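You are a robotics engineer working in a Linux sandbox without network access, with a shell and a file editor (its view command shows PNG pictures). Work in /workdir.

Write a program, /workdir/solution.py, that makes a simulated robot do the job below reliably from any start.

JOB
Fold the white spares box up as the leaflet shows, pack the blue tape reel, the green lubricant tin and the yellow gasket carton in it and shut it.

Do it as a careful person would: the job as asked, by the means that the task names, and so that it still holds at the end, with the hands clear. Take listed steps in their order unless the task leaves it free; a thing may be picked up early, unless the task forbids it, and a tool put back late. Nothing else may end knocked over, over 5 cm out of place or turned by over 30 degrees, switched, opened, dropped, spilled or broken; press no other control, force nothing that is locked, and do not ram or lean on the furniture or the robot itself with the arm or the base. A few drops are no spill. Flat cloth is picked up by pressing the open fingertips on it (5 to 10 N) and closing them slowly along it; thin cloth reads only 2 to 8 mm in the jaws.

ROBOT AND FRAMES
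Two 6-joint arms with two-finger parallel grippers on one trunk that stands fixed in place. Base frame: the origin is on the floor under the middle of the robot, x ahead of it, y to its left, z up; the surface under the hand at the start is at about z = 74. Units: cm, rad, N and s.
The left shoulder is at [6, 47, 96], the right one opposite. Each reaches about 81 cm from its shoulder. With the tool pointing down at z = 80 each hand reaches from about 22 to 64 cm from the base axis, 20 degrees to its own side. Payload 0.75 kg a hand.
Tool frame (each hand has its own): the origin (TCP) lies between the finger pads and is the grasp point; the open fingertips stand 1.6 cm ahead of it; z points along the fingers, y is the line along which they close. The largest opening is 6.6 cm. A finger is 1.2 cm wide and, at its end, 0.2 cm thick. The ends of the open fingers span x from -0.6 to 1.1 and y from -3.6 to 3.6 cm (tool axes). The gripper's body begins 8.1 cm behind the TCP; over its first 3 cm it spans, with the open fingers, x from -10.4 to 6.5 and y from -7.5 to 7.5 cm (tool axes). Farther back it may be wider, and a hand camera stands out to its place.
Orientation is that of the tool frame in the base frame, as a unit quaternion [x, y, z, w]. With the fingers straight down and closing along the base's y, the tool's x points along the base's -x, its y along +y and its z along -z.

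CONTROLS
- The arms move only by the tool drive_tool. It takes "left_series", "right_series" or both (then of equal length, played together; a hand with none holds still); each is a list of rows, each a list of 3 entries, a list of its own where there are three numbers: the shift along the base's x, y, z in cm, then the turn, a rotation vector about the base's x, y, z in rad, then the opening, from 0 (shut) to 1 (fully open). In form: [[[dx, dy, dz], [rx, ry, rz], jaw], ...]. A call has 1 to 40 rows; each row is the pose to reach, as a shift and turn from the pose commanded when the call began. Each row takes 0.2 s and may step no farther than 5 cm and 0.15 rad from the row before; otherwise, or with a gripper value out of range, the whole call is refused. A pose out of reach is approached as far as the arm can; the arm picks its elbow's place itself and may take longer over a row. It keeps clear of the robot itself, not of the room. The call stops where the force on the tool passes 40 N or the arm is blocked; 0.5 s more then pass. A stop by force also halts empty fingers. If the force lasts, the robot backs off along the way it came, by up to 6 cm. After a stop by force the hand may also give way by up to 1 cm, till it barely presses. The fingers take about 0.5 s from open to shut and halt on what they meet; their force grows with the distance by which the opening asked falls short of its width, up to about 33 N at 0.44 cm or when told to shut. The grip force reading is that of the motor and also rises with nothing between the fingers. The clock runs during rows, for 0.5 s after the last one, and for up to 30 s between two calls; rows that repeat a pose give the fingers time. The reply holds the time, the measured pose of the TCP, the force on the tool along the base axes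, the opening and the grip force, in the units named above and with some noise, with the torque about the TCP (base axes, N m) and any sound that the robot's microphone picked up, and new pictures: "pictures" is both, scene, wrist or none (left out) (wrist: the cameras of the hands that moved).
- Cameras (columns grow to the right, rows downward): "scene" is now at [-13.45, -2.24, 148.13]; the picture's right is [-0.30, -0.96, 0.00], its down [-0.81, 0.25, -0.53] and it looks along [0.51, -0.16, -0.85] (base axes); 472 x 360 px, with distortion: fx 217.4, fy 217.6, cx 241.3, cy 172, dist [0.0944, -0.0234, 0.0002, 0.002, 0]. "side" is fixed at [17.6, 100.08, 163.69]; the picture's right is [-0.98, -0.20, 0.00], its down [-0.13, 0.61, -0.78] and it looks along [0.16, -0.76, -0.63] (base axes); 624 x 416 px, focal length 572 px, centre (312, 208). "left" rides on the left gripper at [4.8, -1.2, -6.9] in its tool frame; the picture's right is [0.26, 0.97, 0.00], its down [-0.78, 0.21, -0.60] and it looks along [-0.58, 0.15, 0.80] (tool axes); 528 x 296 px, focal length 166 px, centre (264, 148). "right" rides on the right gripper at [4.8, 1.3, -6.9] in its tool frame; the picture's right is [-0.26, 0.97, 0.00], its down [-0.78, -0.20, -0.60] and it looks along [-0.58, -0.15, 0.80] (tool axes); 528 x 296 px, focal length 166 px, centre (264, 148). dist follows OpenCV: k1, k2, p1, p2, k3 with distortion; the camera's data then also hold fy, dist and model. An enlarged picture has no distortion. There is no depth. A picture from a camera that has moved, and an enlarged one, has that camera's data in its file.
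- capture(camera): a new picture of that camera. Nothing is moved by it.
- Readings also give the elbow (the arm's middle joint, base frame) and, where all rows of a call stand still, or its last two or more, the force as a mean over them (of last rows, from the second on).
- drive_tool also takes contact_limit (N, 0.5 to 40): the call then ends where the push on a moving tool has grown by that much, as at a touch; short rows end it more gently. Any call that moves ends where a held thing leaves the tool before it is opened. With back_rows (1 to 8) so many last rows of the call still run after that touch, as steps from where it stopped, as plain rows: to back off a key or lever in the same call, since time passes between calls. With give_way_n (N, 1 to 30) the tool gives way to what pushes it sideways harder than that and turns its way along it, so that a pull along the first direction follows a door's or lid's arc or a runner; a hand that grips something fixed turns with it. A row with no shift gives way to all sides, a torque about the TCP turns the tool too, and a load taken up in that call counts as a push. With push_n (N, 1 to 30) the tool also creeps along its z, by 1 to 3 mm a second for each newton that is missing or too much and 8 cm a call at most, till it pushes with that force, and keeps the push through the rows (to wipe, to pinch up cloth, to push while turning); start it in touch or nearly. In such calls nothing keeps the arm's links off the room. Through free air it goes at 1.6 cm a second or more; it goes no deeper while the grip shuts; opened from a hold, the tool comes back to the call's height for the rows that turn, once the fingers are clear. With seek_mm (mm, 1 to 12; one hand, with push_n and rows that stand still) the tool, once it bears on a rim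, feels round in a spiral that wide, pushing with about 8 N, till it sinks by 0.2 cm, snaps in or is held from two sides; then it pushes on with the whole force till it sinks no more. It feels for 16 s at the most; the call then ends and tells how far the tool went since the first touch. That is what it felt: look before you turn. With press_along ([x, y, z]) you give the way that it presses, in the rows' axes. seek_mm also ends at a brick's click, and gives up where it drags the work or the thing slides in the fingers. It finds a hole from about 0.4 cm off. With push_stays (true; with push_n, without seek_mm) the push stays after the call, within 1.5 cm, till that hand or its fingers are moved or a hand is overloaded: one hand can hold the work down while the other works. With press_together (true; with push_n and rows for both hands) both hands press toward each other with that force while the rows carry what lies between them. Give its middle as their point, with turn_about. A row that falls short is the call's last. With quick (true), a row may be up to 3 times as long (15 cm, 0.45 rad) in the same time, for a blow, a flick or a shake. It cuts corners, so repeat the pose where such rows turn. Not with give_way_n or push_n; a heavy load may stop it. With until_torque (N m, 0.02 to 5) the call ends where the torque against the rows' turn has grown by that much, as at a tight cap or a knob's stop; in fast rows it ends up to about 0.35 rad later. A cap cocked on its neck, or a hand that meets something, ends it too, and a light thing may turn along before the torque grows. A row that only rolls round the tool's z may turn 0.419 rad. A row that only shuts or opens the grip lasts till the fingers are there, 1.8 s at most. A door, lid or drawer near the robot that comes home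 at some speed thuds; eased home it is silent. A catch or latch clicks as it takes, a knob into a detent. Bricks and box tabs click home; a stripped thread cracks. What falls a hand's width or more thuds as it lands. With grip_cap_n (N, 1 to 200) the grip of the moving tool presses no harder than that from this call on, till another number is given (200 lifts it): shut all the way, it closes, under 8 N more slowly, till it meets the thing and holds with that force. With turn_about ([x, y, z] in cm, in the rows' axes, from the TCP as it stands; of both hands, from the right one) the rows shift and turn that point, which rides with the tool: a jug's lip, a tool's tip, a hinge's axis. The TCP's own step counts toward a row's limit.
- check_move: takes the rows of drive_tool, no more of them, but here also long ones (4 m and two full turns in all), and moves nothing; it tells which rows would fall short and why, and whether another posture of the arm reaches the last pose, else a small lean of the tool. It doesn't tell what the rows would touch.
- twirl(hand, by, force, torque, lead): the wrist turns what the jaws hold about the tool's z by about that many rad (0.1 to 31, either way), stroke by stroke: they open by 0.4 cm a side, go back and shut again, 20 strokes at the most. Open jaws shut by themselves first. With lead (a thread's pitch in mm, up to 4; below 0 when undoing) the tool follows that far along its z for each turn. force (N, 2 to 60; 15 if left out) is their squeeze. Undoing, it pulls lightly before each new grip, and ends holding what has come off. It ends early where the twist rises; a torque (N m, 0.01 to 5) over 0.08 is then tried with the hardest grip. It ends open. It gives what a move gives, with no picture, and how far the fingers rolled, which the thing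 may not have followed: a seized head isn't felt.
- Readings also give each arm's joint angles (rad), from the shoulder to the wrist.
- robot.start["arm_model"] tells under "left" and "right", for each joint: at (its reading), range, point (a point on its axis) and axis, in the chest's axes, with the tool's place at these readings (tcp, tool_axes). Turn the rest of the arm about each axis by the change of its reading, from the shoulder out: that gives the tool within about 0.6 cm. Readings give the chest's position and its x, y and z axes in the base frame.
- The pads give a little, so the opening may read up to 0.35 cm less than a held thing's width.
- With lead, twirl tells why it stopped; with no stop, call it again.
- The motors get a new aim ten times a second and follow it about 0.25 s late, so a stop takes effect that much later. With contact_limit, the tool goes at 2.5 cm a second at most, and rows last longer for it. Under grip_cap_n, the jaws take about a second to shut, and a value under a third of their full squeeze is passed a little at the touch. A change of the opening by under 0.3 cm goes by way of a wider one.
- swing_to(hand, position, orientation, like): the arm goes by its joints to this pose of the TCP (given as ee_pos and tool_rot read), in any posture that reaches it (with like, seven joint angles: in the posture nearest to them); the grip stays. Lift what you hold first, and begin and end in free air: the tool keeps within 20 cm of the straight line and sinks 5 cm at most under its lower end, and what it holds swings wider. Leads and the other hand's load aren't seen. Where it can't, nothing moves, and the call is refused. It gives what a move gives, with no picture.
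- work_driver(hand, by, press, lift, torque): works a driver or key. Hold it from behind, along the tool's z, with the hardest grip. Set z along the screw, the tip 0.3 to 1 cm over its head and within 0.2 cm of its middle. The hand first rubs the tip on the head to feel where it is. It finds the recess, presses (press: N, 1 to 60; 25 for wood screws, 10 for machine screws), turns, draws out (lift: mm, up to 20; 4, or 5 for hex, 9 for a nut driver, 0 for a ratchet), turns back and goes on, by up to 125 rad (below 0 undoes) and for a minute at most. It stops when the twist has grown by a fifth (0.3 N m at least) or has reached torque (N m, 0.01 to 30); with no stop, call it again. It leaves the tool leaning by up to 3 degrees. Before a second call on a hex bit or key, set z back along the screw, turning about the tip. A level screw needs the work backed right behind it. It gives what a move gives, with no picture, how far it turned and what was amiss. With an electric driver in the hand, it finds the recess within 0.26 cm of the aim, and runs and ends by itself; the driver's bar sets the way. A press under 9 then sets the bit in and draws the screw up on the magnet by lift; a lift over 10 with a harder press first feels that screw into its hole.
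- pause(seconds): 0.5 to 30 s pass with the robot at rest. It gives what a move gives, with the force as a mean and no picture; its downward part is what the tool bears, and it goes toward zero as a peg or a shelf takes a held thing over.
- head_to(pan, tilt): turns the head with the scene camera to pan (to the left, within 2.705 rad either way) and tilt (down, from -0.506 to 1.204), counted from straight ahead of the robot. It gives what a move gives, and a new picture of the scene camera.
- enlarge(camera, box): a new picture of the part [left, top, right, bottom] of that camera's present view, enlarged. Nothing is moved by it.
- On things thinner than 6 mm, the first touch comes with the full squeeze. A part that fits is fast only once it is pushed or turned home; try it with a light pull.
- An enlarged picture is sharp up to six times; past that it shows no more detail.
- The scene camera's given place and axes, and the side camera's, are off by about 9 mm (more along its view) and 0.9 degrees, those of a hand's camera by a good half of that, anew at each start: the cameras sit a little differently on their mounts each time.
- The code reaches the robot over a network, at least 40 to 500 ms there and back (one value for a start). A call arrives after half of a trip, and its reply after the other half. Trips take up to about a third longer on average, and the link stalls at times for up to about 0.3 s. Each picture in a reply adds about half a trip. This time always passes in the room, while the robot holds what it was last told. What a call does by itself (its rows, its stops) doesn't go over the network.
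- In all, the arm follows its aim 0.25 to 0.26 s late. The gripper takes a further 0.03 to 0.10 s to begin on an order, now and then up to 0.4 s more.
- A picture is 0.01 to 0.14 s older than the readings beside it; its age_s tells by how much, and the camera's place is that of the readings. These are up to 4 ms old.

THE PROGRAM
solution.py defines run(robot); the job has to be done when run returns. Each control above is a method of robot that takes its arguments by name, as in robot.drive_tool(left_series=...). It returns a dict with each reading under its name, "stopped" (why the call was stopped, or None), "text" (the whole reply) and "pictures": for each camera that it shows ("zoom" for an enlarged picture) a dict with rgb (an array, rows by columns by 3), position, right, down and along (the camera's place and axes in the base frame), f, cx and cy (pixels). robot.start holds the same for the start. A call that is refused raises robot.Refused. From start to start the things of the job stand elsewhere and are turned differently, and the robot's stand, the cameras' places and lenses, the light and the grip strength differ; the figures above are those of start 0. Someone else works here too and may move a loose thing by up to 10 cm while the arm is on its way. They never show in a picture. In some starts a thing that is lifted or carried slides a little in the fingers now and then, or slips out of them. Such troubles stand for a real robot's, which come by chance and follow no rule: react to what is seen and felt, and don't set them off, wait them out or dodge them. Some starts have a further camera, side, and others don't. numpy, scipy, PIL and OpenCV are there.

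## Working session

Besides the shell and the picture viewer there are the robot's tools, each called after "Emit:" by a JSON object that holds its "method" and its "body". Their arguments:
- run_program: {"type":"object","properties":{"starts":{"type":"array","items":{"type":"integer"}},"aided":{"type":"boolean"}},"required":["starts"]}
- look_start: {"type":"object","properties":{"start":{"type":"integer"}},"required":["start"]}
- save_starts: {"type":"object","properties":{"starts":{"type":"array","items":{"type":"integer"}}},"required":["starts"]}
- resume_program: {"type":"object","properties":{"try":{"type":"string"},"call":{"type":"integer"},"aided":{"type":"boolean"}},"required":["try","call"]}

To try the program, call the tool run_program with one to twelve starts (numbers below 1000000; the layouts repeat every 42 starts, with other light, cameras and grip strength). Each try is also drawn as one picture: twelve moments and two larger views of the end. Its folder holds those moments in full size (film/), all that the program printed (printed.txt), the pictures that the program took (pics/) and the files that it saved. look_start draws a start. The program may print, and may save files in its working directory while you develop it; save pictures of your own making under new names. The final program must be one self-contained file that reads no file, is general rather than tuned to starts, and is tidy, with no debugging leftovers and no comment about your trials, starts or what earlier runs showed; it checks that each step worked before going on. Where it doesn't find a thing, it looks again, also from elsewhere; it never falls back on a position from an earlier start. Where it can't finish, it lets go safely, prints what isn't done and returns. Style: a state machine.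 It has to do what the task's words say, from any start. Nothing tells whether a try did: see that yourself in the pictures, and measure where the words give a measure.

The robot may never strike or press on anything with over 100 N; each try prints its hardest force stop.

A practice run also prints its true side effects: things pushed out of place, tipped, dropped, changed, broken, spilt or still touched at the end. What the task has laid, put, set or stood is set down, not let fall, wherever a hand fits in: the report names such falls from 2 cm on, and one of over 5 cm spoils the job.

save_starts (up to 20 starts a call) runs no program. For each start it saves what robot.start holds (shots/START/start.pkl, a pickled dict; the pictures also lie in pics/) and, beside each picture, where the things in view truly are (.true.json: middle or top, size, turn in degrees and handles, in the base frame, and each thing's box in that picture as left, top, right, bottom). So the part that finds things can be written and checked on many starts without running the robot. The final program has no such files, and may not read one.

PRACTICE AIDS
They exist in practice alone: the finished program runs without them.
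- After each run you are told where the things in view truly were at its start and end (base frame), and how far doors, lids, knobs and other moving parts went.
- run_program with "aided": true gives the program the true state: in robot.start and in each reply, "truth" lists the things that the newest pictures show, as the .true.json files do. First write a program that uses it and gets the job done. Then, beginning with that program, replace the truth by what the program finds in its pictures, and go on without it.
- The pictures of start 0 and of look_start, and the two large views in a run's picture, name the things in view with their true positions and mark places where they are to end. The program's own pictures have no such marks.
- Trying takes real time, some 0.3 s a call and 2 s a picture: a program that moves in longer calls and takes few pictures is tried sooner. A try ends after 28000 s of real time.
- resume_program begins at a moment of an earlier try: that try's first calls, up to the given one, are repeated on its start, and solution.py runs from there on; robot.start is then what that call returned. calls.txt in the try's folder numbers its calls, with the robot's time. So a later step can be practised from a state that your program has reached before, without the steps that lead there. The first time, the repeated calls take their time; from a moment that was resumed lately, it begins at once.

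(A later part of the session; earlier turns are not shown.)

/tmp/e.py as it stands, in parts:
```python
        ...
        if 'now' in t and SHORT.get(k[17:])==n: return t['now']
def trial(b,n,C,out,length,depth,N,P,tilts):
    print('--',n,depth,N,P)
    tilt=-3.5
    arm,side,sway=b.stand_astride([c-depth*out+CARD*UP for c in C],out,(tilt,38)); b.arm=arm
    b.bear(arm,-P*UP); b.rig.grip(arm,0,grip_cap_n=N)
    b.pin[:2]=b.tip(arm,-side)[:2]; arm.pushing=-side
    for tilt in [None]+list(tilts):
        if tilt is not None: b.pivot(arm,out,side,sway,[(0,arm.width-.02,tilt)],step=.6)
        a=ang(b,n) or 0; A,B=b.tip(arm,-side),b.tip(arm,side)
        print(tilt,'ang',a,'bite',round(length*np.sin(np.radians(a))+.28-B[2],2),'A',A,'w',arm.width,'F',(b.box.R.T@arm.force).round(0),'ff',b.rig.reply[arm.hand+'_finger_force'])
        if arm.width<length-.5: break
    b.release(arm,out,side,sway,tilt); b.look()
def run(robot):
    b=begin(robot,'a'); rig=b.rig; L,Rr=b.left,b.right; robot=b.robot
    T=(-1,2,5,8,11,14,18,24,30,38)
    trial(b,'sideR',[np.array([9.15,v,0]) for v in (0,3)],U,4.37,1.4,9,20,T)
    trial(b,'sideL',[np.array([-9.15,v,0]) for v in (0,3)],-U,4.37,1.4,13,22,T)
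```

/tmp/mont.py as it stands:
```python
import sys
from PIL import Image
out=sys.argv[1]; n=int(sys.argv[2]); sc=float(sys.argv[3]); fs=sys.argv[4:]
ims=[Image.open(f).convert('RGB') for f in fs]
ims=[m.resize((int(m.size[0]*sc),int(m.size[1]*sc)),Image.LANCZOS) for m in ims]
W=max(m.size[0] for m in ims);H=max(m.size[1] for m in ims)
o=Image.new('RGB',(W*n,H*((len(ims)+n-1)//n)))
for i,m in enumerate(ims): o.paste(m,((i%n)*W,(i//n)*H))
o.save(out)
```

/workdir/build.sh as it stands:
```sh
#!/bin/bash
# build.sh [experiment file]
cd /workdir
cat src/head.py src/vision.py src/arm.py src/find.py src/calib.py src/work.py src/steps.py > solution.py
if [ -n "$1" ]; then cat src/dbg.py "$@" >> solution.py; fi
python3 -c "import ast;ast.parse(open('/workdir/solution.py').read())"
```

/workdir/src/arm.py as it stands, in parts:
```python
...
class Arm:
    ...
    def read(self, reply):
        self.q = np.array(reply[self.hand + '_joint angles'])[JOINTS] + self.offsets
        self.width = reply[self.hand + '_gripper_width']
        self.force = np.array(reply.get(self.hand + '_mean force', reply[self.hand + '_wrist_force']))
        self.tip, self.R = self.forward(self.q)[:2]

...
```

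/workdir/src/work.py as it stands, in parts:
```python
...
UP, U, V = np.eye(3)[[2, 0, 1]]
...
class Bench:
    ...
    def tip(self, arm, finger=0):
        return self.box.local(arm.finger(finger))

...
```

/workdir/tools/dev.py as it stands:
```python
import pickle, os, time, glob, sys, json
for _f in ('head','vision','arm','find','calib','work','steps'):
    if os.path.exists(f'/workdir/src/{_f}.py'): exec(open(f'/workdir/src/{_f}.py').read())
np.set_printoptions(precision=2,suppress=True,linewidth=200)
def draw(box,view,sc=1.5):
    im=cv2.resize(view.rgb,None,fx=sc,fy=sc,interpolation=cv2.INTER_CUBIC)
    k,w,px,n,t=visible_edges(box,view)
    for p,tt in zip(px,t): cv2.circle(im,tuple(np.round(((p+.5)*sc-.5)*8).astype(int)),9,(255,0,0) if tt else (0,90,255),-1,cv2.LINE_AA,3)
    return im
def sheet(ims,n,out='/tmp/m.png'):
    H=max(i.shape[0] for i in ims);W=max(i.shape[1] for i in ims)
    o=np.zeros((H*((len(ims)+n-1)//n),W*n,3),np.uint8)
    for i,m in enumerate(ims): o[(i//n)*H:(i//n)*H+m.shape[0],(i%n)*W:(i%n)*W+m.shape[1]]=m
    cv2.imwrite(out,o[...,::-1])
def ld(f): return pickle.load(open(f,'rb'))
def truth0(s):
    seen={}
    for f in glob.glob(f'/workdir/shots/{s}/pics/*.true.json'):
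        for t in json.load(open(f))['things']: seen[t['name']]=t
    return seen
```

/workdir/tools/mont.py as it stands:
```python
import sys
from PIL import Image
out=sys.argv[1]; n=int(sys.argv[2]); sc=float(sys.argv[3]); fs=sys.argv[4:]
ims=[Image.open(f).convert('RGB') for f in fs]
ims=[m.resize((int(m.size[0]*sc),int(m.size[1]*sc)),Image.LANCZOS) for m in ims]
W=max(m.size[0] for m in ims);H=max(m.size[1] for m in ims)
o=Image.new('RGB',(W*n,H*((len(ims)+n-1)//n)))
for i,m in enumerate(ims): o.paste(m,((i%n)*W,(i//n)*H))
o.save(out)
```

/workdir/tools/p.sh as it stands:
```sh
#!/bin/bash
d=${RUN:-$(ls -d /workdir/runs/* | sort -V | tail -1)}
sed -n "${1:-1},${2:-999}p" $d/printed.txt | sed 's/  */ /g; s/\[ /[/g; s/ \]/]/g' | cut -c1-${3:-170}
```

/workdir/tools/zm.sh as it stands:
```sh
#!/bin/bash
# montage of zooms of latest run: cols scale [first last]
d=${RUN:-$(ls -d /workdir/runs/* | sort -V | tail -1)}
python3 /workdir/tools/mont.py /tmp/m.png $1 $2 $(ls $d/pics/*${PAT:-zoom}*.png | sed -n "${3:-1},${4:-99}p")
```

```bash
cd /workdir; tools/p.sh; tools/zm.sh 4 0.5 1 16
```

```text
-- sideR 1.4 9 20
 choose left (1, 1, 0) 0.45 [0.58 0.89 0.93 0.03 1.37 -0.97]
None ang 0.3 bite 0.34 A [8.56 3.1 0.21] w 5.23 F [1. -2. 18.] ff 7.3
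-1 ang 3.7 bite 0.39 A [8.55 3.15 0.17] w 5.22 F [3. -4. 14.] ff 7.7
2 ang 7.0 bite 0.4 A [8.55 3.2 0.18] w 5.21 F [3. -4. 12.] ff 6.5
5 ang 10.5 bite 0.41 A [8.56 3.21 0.18] w 5.21 F [6. -3. 12.] ff 7.6
8 ang 13.7 bite 0.4 A [8.53 3.17 0.19] w 5.18 F [6. -4. 11.] ff 6.9
11 ang 0.1 bite -0.53 A [8.7 3.16 0.24] w 3.3 F [-0. -0. 13.] ff 1.1
open l tip [8.18 3. 0.31] [14.62 3. 1.56] goal [11.79 3.11 0.91] F [-6. 5. 3.] w 6.56 ff 0.8
 see ([41.8, 13.1, 74.1], 2.0, 0) {}
-- sideL 1.4 13 22
 choose left (0, -1, 0) 0.13 [0.98 0.42 1.8 -0.07 0.89 -0.52]
None ang 0.5 bite 0.42 A [-8.42 0.06 0.18] w 5.46 F [1. -1. 22.] ff 13.0
-1 ang 4.1 bite 0.38 A [-8.47 0.07 0.24] w 5.42 F [1. 1. 19.] ff 13.1
2 ang 7.8 bite 0.38 A [-8.44 0.12 0.24] w 5.4 F [-1. 2. 20.] ff 12.5
5 ang 11.5 bite 0.37 A [-8.41 0.06 0.28] w 5.41 F [-2. 2. 19.] ff 11.5
8 ang 14.8 bite 0.4 A [-8.48 0.08 0.22] w 5.37 F [-2. 1. 20.] ff 12.2
11 ang 18.2 bite 0.37 A [-8.42 0.09 0.26] w 5.36 F [-4. 1. 21.] ff 13.8
14 ang 20.7 bite 0.38 A [-8.41 0.11 0.23] w 5.33 F [-5. 3. 22.] ff 12.8
18 ang 4.0 bite 0.01 A [-9.26 0.53 0.24] w 1.22 F [3. -3. 7.] ff 0.2
open l tip [-14.17 0.17 2.28] [-7.86 0.19 0.3] goal [-11.56 0.08 1.29] F [4. -4. 1.] w 6.61 ff 0.0
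 see ([41.1, 13.4, 74.2], 1.0, 0) {'sideL': 4}
```

View /tmp/m.png

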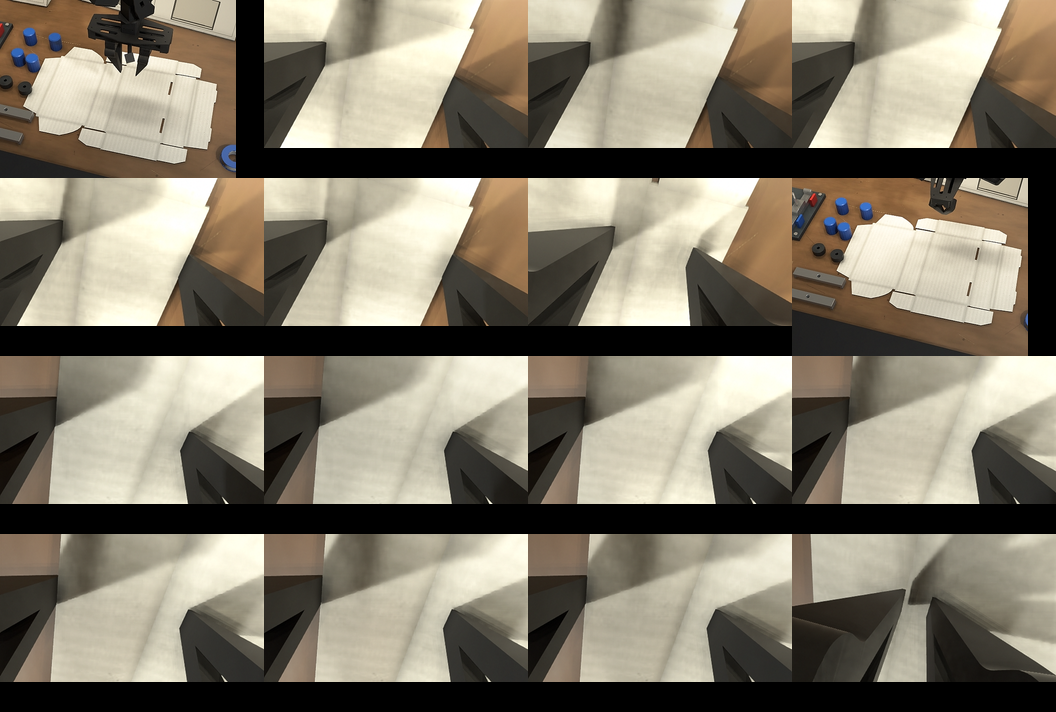

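```bash
cd /workdir; python3 - <<'E'
s=open('/tmp/e.py').read()
s=s.replace("U,4.37,1.4,9,20,T","U,4.37,1.6,5,26,T").replace("-U,4.37,1.4,13,22,T","-U,4.37,1.6,7,26,T").replace("T=(-1,2,5,8,11,14,18,24,30,38)","T=(2,5,8,11,14,18,24,30,38)")
open('/tmp/e.py','w').write(s)
E
./build.sh /tmp/e.py
```

```text
(no output)
```

Emit:
{"method": "resume_program", "body": {"try": "028_start10", "call": 10, "aided": true}}

```text
start 10: the program ran to its end; ended at 65 s after 37 calls; force stops 0; side effects: none; picture: runs/030_start10/film.png
truly, at the start (base frame, cm): white spares box middle [44.9, 10.3, 74.1], turned 3.0 degrees; blue tape reel middle [32.3, -7.4, 74.8], turned -166.0 degrees; white spares box inside top [44.9, 10.5, 74.3], turned 3.0 degrees; green lubricant tin middle [44.9, -12.2, 74.9], turned -114.0 degrees; yellow gasket carton middle [62.5, -13.3, 74.9], turned -23.0 degrees; black diffuser middle [36.1, -29.2, 75.2], turned -90.0 degrees; black diffuser middle [27.3, -29.2, 75.2], turned -90.0 degrees; white spares box left back ear middle [33.2, 17.8, 74.1], turned to 0.0 degrees (shut 90.0, open 0.0); white spares box left front ear middle [34.0, 1.5, 74.1], turned to -0.0 degrees (shut 90.0, open 0.0); white spares box left side middle [33.6, 9.8, 74.1], turned to 0.0 degrees (shut 90.0, open 0.0); white spares box inner wall middle [45.5, -2.7, 74.1], turned to 0.0 degrees (shut 90.0, open 0.0); white spares box left lid wing middle [33.9, 25.7, 74.1], turned to 0.0 degrees (shut 90.0, open 0.0); black diffuser middle [44.9, -29.2, 75.2], turned -90.0 degrees; white spares box wall top middle [45.4, -0.2, 74.1], turned to -0.0 degrees (shut 90.0, open 0.0); white spares box back wall middle [44.5, 18.4, 74.1], turned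 to -0.0 degrees (shut 90.0, open 0.0); white spares box front wall middle [45.3, 2.2, 74.1], turned to -0.0 degrees (shut 90.0, open 0.0)
truly, at the end (base frame, cm): white spares box middle [41.1, 13.2, 74.1], turned 2.0 degrees; blue tape reel middle [32.3, -7.4, 74.8], turned -166.0 degrees; white spares box inside top [41.1, 13.4, 74.3], turned 2.0 degrees; green lubricant tin middle [44.9, -12.2, 74.9], turned -114.0 degrees; yellow gasket carton middle [62.5, -13.3, 74.9], turned -23.0 degrees; white spares box left side middle [29.8, 12.8, 74.2], turned to 0.6 degrees (shut 90.0, open 0.0); white spares box left front ear middle [30.0, 4.5, 74.2], turned to 0.2 degrees (shut 90.0, open 0.0); white spares box left back ear middle [29.5, 20.8, 74.2], turned to 0.4 degrees (shut 90.0, open 0.0); white spares box front wall middle [41.3, 5.1, 74.2], turned to 0.1 degrees (shut 90.0, open 0.0); white spares box back wall middle [40.8, 21.3, 74.2], turned to 0.0 degrees (shut 90.0, open 0.0); white spares box wall top middle [41.4, 2.6, 74.2], turned to -0.0 degrees (shut 90.0, open 0.0); white spares box inner wall middle [41.5, 0.2, 74.2], turned to -0.0 degrees (shut 90.0, open 0.0); white spares box left lid wing middle [30.3, 28.7, 74.2], turned to 0.0 degrees (shut 90.0, open 0.0); white spares box lid middle [40.6, 28.8, 74.2], turned to -0.0 degrees (shut 90.0, open 0.0); white spares box right side middle [52.4, 13.6, 74.2], turned to 0.3 degrees (shut 90.0, open 0.0); white spares box right front ear middle [52.6, 5.3, 74.2], turned to 0.1 degrees (shut 90.0, open 0.0)
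truly, parts that move: white spares box left back ear turns from 90 (shut) to 0 (open) degrees: 0 at the start, 0 to 0.4 on the way, 0.4 at the end; white spares box left front ear turns from 90 (shut) to 0 (open) degrees: -0 at the start, -0 to 0.2 on the way, 0.2 at the end; white spares box left side turns from 90 (shut) to 0 (open) degrees: 0 at the start, 0 to 10.5 on the way, 0.6 at the end; white spares box inner wall turns from 90 (shut) to 0 (open) degrees: 0 at the start, 0 to 0 on the way, -0 at the end; white spares box left lid wing turns from 90 (shut) to 0 (open) degrees: 0 at the start, 0 to 0 on the way, 0 at the end; white spares box wall top turns from 90 (shut) to 0 (open) degrees: -0 at the start, -0 to -0 on the way, -0 at the end; white spares box back wall turns from 90 (shut) to 0 (open) degrees: -0 at the start, -0 to 0.2 on the way, 0 at the end; white spares box front wall turns from 90 (shut) to 0 (open) degrees: -0 at the start, -0 to 0.4 on the way, 0.1 at the end
-- sideR 1.6 5 26
   choose left (1, 1, 0) 0.45 [ 0.58  0.89  0.95  0.04  1.36 -0.97]
None ang 0.2 bite 0.31 A [7.97 2.99 0.23] w 6.38 F [ 7. -6. 23.] ff 3.9
2 ang 0.2 bite -0.03 A [8.02 3.03 0.15] w 5.15 F [-2. -2. 22.] ff 3.0
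5 ang 0.3 bite -0.11 A [8.12 2.93 0.14] w 3.45 F [-2. -0. 19.] ff 1.3
open l tip [7.57 2.89 0.29] [14.15  2.82  0.81] goal [11.25  2.99  0.57] F [-7.  4.  5.] w 6.6 ff 0.6
   see ([41.0, 13.0, 74.2], 2.0, 0) {}
-- sideL 1.6 7 26
   choose left (0, -1, 0) 0.23 [ 1.    0.42  1.82 -0.07  0.88 -0.5 ]
None ang 0.3 bite 0.4 A [-8.2  -0.06  0.19] w 5.61 F [ 2. -4. 26.] ff 6.5
2 ang 7.6 bite 0.39 A [-8.18 -0.11  0.22] w 5.62 F [-2.  2. 24.] ff 5.3
5 ang 10.5 bite 0.31 A [-8.12 -0.12  0.28] w 5.59 F [-3.  2. 23.] ff 5.2
8 ang 0.1 bite -0.49 A [-8.24 -0.03  0.23] w 4.19 F [ 3. -1. 19.] ff 0.2
11 ang 0.1 bite -0.36 A [-8.45  0.06  0.24] w 2.49 F [ 1. -2. 20.] ff 0.1
open l tip [-14.06   0.02   1.49] [-7.58  0.07  0.29] goal [-11.44  -0.04   0.91] F [ 5. -4.  2.] w 6.59 ff 0.7
   see ([41.1, 13.2, 74.1], 2.0, 0) {}
```

```bash
cd /workdir; python3 - <<'E'
s=open('/tmp/e.py').read()
s=s.replace("def trial(b,n,C,out,length,depth,N,P,tilts):","def trial(b,n,C,out,length,depth,N,P,H,tilts):")
s=s.replace("b.pin[:2]=b.tip(arm,-side)[:2]; arm.pushing=-side","b.pin[:2]=b.tip(arm,-side)[:2]; arm.push=b.box.R@(-P*UP-H*out); arm.pushing=-side")
s=s[:s.index("    T=(")]+'''    T=(2,8,14,22,30,38)
    trial(b,'sideR',[np.array([9.15,v,0]) for v in (0,3)],U,4.37,1.7,14,27,5,T)
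    trial(b,'sideL',[np.array([-9.15,v,0]) for v in (0,3)],-U,4.37,1.7,14,25,6,T)
    trial(b,'wingR',[np.array([8.7,16.7,0])],U,3.55,2.4,14,25,6,T)
    trial(b,'inner',[np.array([0,-10.22,0])],-V,4.7,1.4,14,25,6,T)
'''
open('/tmp/e.py','w').write(s)
E
./build.sh /tmp/e.py
```

```text
(no output)
```

Emit:
{"method": "resume_program", "body": {"try": "028_start10", "call": 10, "aided": true}}

```text
start 10: the program ran to its end; ended at 135 s after 84 calls; force stops 0; side effects: none; picture: runs/031_start10/film.png
truly, at the start (base frame, cm): white spares box middle [44.9, 10.3, 74.1], turned 3.0 degrees; blue tape reel middle [32.3, -7.4, 74.8], turned -166.0 degrees; white spares box inside top [44.9, 10.5, 74.3], turned 3.0 degrees; green lubricant tin middle [44.9, -12.2, 74.9], turned -114.0 degrees; yellow gasket carton middle [62.5, -13.3, 74.9], turned -23.0 degrees; black diffuser middle [36.1, -29.2, 75.2], turned -90.0 degrees; black diffuser middle [27.3, -29.2, 75.2], turned -90.0 degrees; white spares box left back ear middle [33.2, 17.8, 74.1], turned to 0.0 degrees (shut 90.0, open 0.0); white spares box left front ear middle [34.0, 1.5, 74.1], turned to -0.0 degrees (shut 90.0, open 0.0); white spares box left side middle [33.6, 9.8, 74.1], turned to 0.0 degrees (shut 90.0, open 0.0); white spares box inner wall middle [45.5, -2.7, 74.1], turned to 0.0 degrees (shut 90.0, open 0.0); white spares box left lid wing middle [33.9, 25.7, 74.1], turned to 0.0 degrees (shut 90.0, open 0.0); black diffuser middle [44.9, -29.2, 75.2], turned -90.0 degrees; white spares box wall top middle [45.4, -0.2, 74.1], turned to -0.0 degrees (shut 90.0, open 0.0); white spares box back wall middle [44.5, 18.4, 74.1], turned to -0.0 degrees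 (shut 90.0, open 0.0); white spares box front wall middle [45.3, 2.2, 74.1], turned to -0.0 degrees (shut 90.0, open 0.0)
truly, at the end (base frame, cm): white spares box middle [43.6, 10.9, 74.2], turned 4.0 degrees; blue tape reel middle [32.3, -7.4, 74.8], turned -166.0 degrees; white spares box inside top [43.6, 11.0, 74.3], turned 4.0 degrees; green lubricant tin middle [44.9, -12.2, 74.9], turned -114.0 degrees; yellow gasket carton middle [62.5, -13.3, 74.9], turned -23.0 degrees; white spares box inner wall middle [44.5, -2.1, 74.2], turned to 1.0 degrees (shut 90.0, open 0.0); white spares box wall top middle [44.3, 0.3, 74.2], turned to 1.2 degrees (shut 90.0, open 0.0); white spares box front wall middle [44.2, 2.8, 74.2], turned to -0.0 degrees (shut 90.0, open 0.0); white spares box left front ear middle [33.0, 1.8, 74.6], turned to 0.1 degrees (shut 90.0, open 0.0); white spares box left side middle [32.3, 10.0, 74.6], turned to 13.2 degrees (shut 90.0, open 0.0); white spares box right front ear middle [55.4, 3.4, 74.7], turned to -0.1 degrees (shut 90.0, open 0.0); white spares box right side middle [54.8, 11.7, 74.7], turned to 15.0 degrees (shut 90.0, open 0.0); white spares box back wall middle [43.0, 18.9, 74.2], turned to -0.0 degrees (shut 90.0, open 0.0); white spares box left back ear middle [31.8, 18.0, 74.7], turned to 0.3 degrees (shut 90.0, open 0.0); white spares box right back ear middle [54.2, 19.7, 74.7], turned to 0.2 degrees (shut 90.0, open 0.0); cream impeller middle [27.3, -38.0, 75.0], turned -90.0 degrees
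truly, parts that move: white spares box left back ear turns from 90 (shut) to 0 (open) degrees: 0 at the start, 0 to 0.5 on the way, 0.3 at the end; white spares box left front ear turns from 90 (shut) to 0 (open) degrees: -0 at the start, -0 to 0.1 on the way, 0.1 at the end; white spares box left side turns from 90 (shut) to 0 (open) degrees: 0 at the start, 0 to 41.3 on the way, 13.2 at the end; white spares box inner wall turns from 90 (shut) to 0 (open) degrees: 0 at the start, 0 to 1 on the way, 1 at the end; white spares box left lid wing turns from 90 (shut) to 0 (open) degrees: 0 at the start, 0 to 0.9 on the way, 0.9 at the end; white spares box wall top turns from 90 (shut) to 0 (open) degrees: -0 at the start, -0 to 1.6 on the way, 1.2 at the end; white spares box back wall turns from 90 (shut) to 0 (open) degrees: -0 at the start, -0.1 to 0.4 on the way, -0 at the end; white spares box front wall turns from 90 (shut) to 0 (open) degrees: -0 at the start, -0.1 to 0.8 on the way, -0 at the end
1, 0) 0.46 [ 0.58  0.88  0.95  0.04  1.36 -0.97]
None ang 0.3 bite 0.4 A [8.3  3.02 0.16] w 5.52 F [ 4. -4. 30.] ff 12.3
2 ang 5.4 bite 0.45 A [8.13 2.99 0.14] w 5.48 F [14. -2. 20.] ff 11.4
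8 ang 11.5 bite 0.34 A [7.89 2.91 0.25] w 5.48 F [13. -1. 21.] ff 12.9
14 ang 18.1 bite 0.32 A [7.66 2.83 0.29] w 5.41 F [15. -1. 23.] ff 11.4
22 ang 27.6 bite 0.4 A [7.43 2.79 0.23] w 5.33 F [13. -1. 26.] ff 13.3
30 ang 36.9 bite 0.39 A [7.48 2.71 0.27] w 5.08 F [12. -1. 26.] ff 11.8
38 ang 42.5 bite 0.32 A [7.84 2.61 0.38] w 4.55 F [14. -3. 24.] ff 11.3
open l tip [8.03 3.03 0.46] [13.24  3.2   4.41] goal [10.89  3.02  2.31] F [-4.  3.  5.] w 6.54 ff 0.0
   see ([39.8, 12.3, 74.1], 6.0, 0) {'sideR': 14}
-- sideL 1.7 14 25
   choose left (0, -1, 0) 1.45 [ 1.04  0.44  1.78 -0.07  0.9  -0.39]
None ang 0.5 bite 0.38 A [-8.13 -0.01  0.23] w 5.76 F [ 1. -2. 26.] ff 12.2
2 ang 5.0 bite 0.42 A [-7.44  0.25  0.19] w 5.76 F [-10.   1.  23.] ff 13.5
8 ang 11.4 bite 0.41 A [-6.96  0.36  0.22] w 5.67 F [-11.   1.  22.] ff 11.8
14 ang 16.3 bite 0.34 A [-6.37  0.48  0.25] w 5.52 F [-11.   1.  22.] ff 13.3
22 ang 24.7 bite 0.38 A [-6.02  0.55  0.23] w 5.46 F [-14.   2.  26.] ff 13.3
30 ang 32.9 bite 0.38 A [-5.73  0.62  0.25] w 5.36 F [-15.   0.  30.] ff 12.6
38 ang 41.3 bite 0.4 A [-5.55  0.62  0.28] w 5.23 F [-16.  -1.  34.] ff 11.8
open l tip [-12.66   0.02   4.2 ] [-7.34  0.02  0.35] goal [-10.73  -0.     2.31] F [ 5. -6.  3.] w 6.57 ff 0.0
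   see ([42.5, 12.3, 74.2], 0.0, 0) {'sideL': 12, 'front': 1, 'wingL': 1, 'sideR': 15}
-- wingR 2.4 14 25
   choose left (0, 1, 10) 0.61 [ 0.44  0.73  1.26 -0.14  1.29 -1.09]
None ang 0.6 bite 0.34 A [ 7.73 16.46  0.21] w 4.93 F [ 7.  1. 25.] ff 12.8
2 ang 2.7 bite 0.31 A [ 6.83 15.74  0.22] w 4.52 F [ 7.  3. 22.] ff 12.5
8 ang 9.8 bite 0.22 A [ 6.7  15.64  0.27] w 4.54 F [12.  2. 21.] ff 11.8
14 ang 0.6 bite -0.03 A [ 6.91 15.59  0.22] w 0.8 F [-4.  6. 30.] ff 1.2
open l tip [ 7.22 16.23  0.3 ] [13.65 16.31  1.81] goal [10.94 16.46  1.17] F [-8.  2. 11.] w 6.6 ff 0.1
   see ([43.3, 10.6, 74.2], 4.0, 0) {'sideR': 15}
-- inner 1.4 14 25
   choose left (0, -1, 20) 10.19 [ 1.02  1.06  0.64 -0.34  1.34  1.14]
None ang 0 bite 0.06 A [-0.37 -8.78  0.27] w 6.08 F [11. -8. 27.] ff 12.4
2 ang 1.0 bite -0.1 A [-0.63 -8.24  0.3 ] w 3.48 F [-4.  8. 24.] ff 1.1
open l tip [ -0.68 -15.09   0.7 ] [-0.83 -8.54  0.41] goal [ -0.37 -12.07   0.57] F [-4. 10.  7.] w 6.56 ff 0.0
   see ([43.6, 10.9, 74.2], 4.0, 0) {'inner': 1, 'top': 1, 'sideL': 13, 'sideR': 15}
```

```bash
cd /workdir; tools/p.sh 1 22
```

```text
-- sideR 1.7 14 27
 choose left (1, 1, 0) 0.46 [0.58 0.88 0.95 0.04 1.36 -0.97]
None ang 0.3 bite 0.4 A [8.3 3.02 0.16] w 5.52 F [4. -4. 30.] ff 12.3
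2 ang 5.4 bite 0.45 A [8.13 2.99 0.14] w 5.48 F [14. -2. 20.] ff 11.4
8 ang 11.5 bite 0.34 A [7.89 2.91 0.25] w 5.48 F [13. -1. 21.] ff 12.9
14 ang 18.1 bite 0.32 A [7.66 2.83 0.29] w 5.41 F [15. -1. 23.] ff 11.4
22 ang 27.6 bite 0.4 A [7.43 2.79 0.23] w 5.33 F [13. -1. 26.] ff 13.3
30 ang 36.9 bite 0.39 A [7.48 2.71 0.27] w 5.08 F [12. -1. 26.] ff 11.8
38 ang 42.5 bite 0.32 A [7.84 2.61 0.38] w 4.55 F [14. -3. 24.] ff 11.3
open l tip [8.03 3.03 0.46] [13.24 3.2 4.41] goal [10.89 3.02 2.31] F [-4. 3. 5.] w 6.54 ff 0.0
 see ([39.8, 12.3, 74.1], 6.0, 0) {'sideR': 14}
-- sideL 1.7 14 25
 choose left (0, -1, 0) 1.45 [1.04 0.44 1.78 -0.07 0.9 -0.39]
None ang 0.5 bite 0.38 A [-8.13 -0.01 0.23] w 5.76 F [1. -2. 26.] ff 12.2
2 ang 5.0 bite 0.42 A [-7.44 0.25 0.19] w 5.76 F [-10. 1. 23.] ff 13.5
8 ang 11.4 bite 0.41 A [-6.96 0.36 0.22] w 5.67 F [-11. 1. 22.] ff 11.8
14 ang 16.3 bite 0.34 A [-6.37 0.48 0.25] w 5.52 F [-11. 1. 22.] ff 13.3
22 ang 24.7 bite 0.38 A [-6.02 0.55 0.23] w 5.46 F [-14. 2. 26.] ff 13.3
30 ang 32.9 bite 0.38 A [-5.73 0.62 0.25] w 5.36 F [-15. 0. 30.] ff 12.6
38 ang 41.3 bite 0.4 A [-5.55 0.62 0.28] w 5.23 F [-16. -1. 34.] ff 11.8
open l tip [-12.66 0.02 4.2] [-7.34 0.02 0.35] goal [-10.73 -0. 2.31] F [5. -6. 3.] w 6.57 ff 0.0
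 see ([42.5, 12.3, 74.2], 0.0, 0) {'sideL': 12, 'front': 1, 'wingL': 1, 'sideR': 15}
```

```bash
cd /workdir; cat > /tmp/a.py <<'E'
exec(open('/workdir/tools/dev.py').read())
for s in range(42):
    T={}; oth=[]
    for f in glob.glob(f'/workdir/shots/{s}/pics/*.true.json'):
        for t in json.load(open(f))['things']:
            T[t['name']]=t
            if 'spares' not in t['name']: oth.append((t['name'],*t['centre'][:2]))
    b=T['white spares box']; ye=[o[2] for o in oth if o[0]=='black diffuser']; ye=max(ye)+9.2 if ye else np.nan
    it=[T[n]['centre'][:2] if n in T else [0,0] for n in('blue tape reel','green lubricant tin','yellow gasket carton')]
    print(s,'ye',round(ye),'box',b['centre'][0],round(b['centre'][1]-ye,1),b['yaw'],[(round(p[0]),round(p[1]-ye)) for p in it])
E
python3 /tmp/a.py 2>&1 | head -50
```

```text
0 ye -20 box 33.5 31.3 -81.0 [(42, 9), (51, 13), (26, 6)]
1 ye -20 box 36.8 30.7 -86.0 [(36, 9), (50, 14), (58, 6)]
2 ye -10 box 27.7 29.2 -116.0 [(26, 10), (54, 7), (38, 6)]
3 ye -15 box 32.8 32.7 -125.0 [(57, 12), (48, 3), (31, 11)]
Traceback (most recent call last):
  File "/tmp/a.py", line 10, in <module>
    print(s,'ye',round(ye),'box',b['centre'][0],round(b['centre'][1]-ye,1),b['yaw'],[(round(p[0]),round(p[1]-ye)) for p in it])
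                 ~~~~~^^^^
ValueError: cannot convert float NaN to integer
```

```bash
cd /workdir; sed -i 's/else np.nan/else -99/' /tmp/a.py; python3 /tmp/a.py 2>&1 | paste - - | cut -c1-200; cat > /tmp/b.py <<'E'
exec(open('/workdir/tools/dev.py').read())
seen={}
for s in range(42):
    T=[t for f in glob.glob(f'/workdir/shots/{s}/pics/*.true.json') for t in json.load(open(f))['things']]
    ye=[t['centre'][1] for t in T if t['name']=='black diffuser']
    if not ye: continue
    ye=max(ye)+9.2
    for t in T:
        if any(w in t['name'] for w in('spares','reel','tin','carton')): continue
        k=(t['name'],round(t['centre'][0]),round(t['centre'][1]-ye))
        if -12<k[2]<66: seen.setdefault(k,[t.get('size'),0])[1]+=1
for k in sorted(seen,key=lambda k:k[2]): print(k,seen[k])
E
python3 /tmp/b.py
```

```text
0 ye -20 box 33.5 31.3 -81.0 [(42, 9), (51, 13), (26, 6)]	1 ye -20 box 36.8 30.7 -86.0 [(36, 9), (50, 14), (58, 6)]
2 ye -10 box 27.7 29.2 -116.0 [(26, 10), (54, 7), (38, 6)]	3 ye -15 box 32.8 32.7 -125.0 [(57, 12), (48, 3), (31, 11)]
4 ye -99 box 29.5 110.8 -97.0 [(32, 90), (58, 90), (42, 86)]	5 ye -5 box 33.5 33.4 -73.0 [(50, 14), (39, 12), (33, 4)]
6 ye -99 box 34.8 110.9 -88.0 [(34, 90), (57, 89), (48, 95)]	7 ye -99 box 30.2 112.8 -122.0 [(42, 87), (25, 93), (51, 91)]
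8 ye -15 box 35.8 30.3 -66.0 [(23, 15), (37, 13), (46, 6)]	9 ye -10 box 26.7 30.2 -79.0 [(31, 10), (50, 18), (42, 10)]
10 ye -20 box 44.9 30.3 3.0 [(32, 13), (45, 8), (62, 7)]	11 ye -99 box 31.6 114.2 -51.0 [(37, 92), (55, 104), (50, 95)]
12 ye -20 box 26.9 23.9 -87.0 [(57, 3), (55, 12), (36, 7)]	13 ye -15 box 32.1 31.6 -111.0 [(24, 12), (42, 9), (52, 12)]
14 ye -20 box 37.3 34.4 -86.0 [(28, 14), (47, 8), (36, 4)]	15 ye -20 box 37.0 32.8 -72.0 [(35, 10), (54, 9), (26, 13)]
16 ye -5 box 30.3 32.7 -81.0 [(28, 10), (56, 10), (39, 13)]	17 ye -5 box 34.8 33.6 -71.0 [(37, 10), (47, 16), (58, 14)]
18 ye -10 box 23.6 26.1 -76.0 [(36, 10), (51, 15), (45, 8)]	19 ye -99 box 37.6 114.1 -96.0 [(34, 90), (56, 95), (45, 88)]
20 ye -99 box 30.1 106.5 -86.0 [(33, 86), (47, 82), (56, 82)]	21 ye -20 box 31.5 33.8 -94.0 [(25, 14), (55, 17), (42, 9)]
22 ye -20 box 32.1 32.5 -97.0 [(25, 6), (36, 11), (57, 11)]	23 ye -5 box 44.7 35.0 -61.0 [(48, 15), (43, 2), (59, 18)]
24 ye -99 box 36.0 117.0 -67.0 [(29, 90), (45, 98), (55, 106)]	25 ye -99 box 36.2 117.1 -112.0 [(44, 90), (33, 95), (55, 96)]
26 ye -5 box 35.5 26.6 -90.0 [(28, 8), (55, 10), (40, 6)]	27 ye -15 box 40.9 29.9 -26.0 [(31, 12), (54, 5), (45, 5)]
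28 ye -20 box 37.4 34.8 -94.0 [(30, 14), (54, 10), (39, 15)]	29 ye -10 box 31.6 29.6 -87.0 [(41, 9), (51, 6), (60, 15)]
30 ye -10 box 30.2 32.5 -96.0 [(36, 7), (55, 17), (53, 7)]	31 ye -25 box 33.6 24.5 -74.0 [(50, 7), (35, 5), (58, 6)]
32 ye -10 box 43.1 33.2 -71.0 [(50, 11), (38, 5), (38, 13)]	33 ye -20 box 40.0 34.2 -61.0 [(35, 6), (56, 21), (44, 12)]
34 ye -20 box 38.2 29.3 -92.0 [(37, 11), (58, 6), (50, 8)]	35 ye -20 box 31.7 31.1 -97.0 [(48, 11), (58, 15), (36, 8)]
36 ye -15 box 37.5 28.2 -98.0 [(27, 9), (50, 7), (38, 6)]	37 ye -99 box 37.7 114.0 -103.0 [(43, 94), (54, 93), (35, 94)]
38 ye -10 box 33.0 30.9 -60.0 [(24, 12), (46, 8), (35, 6)]	39 ye -99 box 37.2 112.3 -89.0 [(47, 94), (36, 88), (46, 85)]
40 ye -20 box 36.4 28.9 -93.0 [(63, 10), (55, 7), (34, 7)]	41 ye -99 box 32.3 106.8 -52.0 [(38, 89), (54, 101), (47, 86)]
('black diffuser', 36, -9) [[4.7, 4.7, 2.4], 76]
('black diffuser', 31, -9) [[4.7, 4.7, 2.4], 28]
('black diffuser', 22, -9) [[4.7, 4.7, 2.4], 24]
('black diffuser', 40, -9) [[4.7, 4.7, 2.4], 20]
('black diffuser', 27, -9) [[4.7, 4.7, 2.4], 68]
('black diffuser', 49, -9) [[4.7, 4.7, 2.4], 12]
('black diffuser', 45, -9) [[4.7, 4.7, 2.4], 52]
('black diffuser', 54, -9) [[4.7, 4.7, 2.4], 12]
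('black diffuser', 32, -9) [[4.7, 4.7, 2.4], 16]
('black diffuser', 41, -9) [[4.7, 4.7, 2.4], 16]
('black diffuser', 50, -9) [[4.7, 4.7, 2.4], 8]
('black thumb knob', 38, 57) [[2.9, 2.9, 1.9], 16]
('blue valve cap', 40, 57) [[2.8, 2.8, 3.5], 20]
('blue valve cap', 47, 57) [[2.8, 2.8, 3.5], 12]
('black thumb knob', 33, 57) [[2.9, 2.9, 1.9], 12]
('blue valve cap', 45, 57) [[2.8, 2.8, 3.5], 8]
('black thumb knob', 43, 57) [[2.9, 2.9, 1.9], 4]
('blue valve cap', 50, 57) [[2.8, 2.8, 3.5], 4]
('blue valve cap', 52, 57) [[2.8, 2.8, 3.5], 4]
('clamp bridge', 31, 60) [[2.0, 11.6, 1.5], 4]
('clamp bridge', 36, 60) [[2.0, 11.6, 1.5], 4]
('clamp bridge', 30, 60) [[2.0, 11.6, 1.5], 4]
('black thumb knob', 38, 63) [[2.9, 2.9, 1.9], 4]
('blue valve cap', 45, 63) [[2.8, 2.8, 3.5], 4]
('blue valve cap', 47, 63) [[2.8, 2.8, 3.5], 4]
('blue valve cap', 40, 63) [[2.8, 2.8, 3.5], 4]
('black thumb knob', 33, 63) [[2.9, 2.9, 1.9], 4]
```

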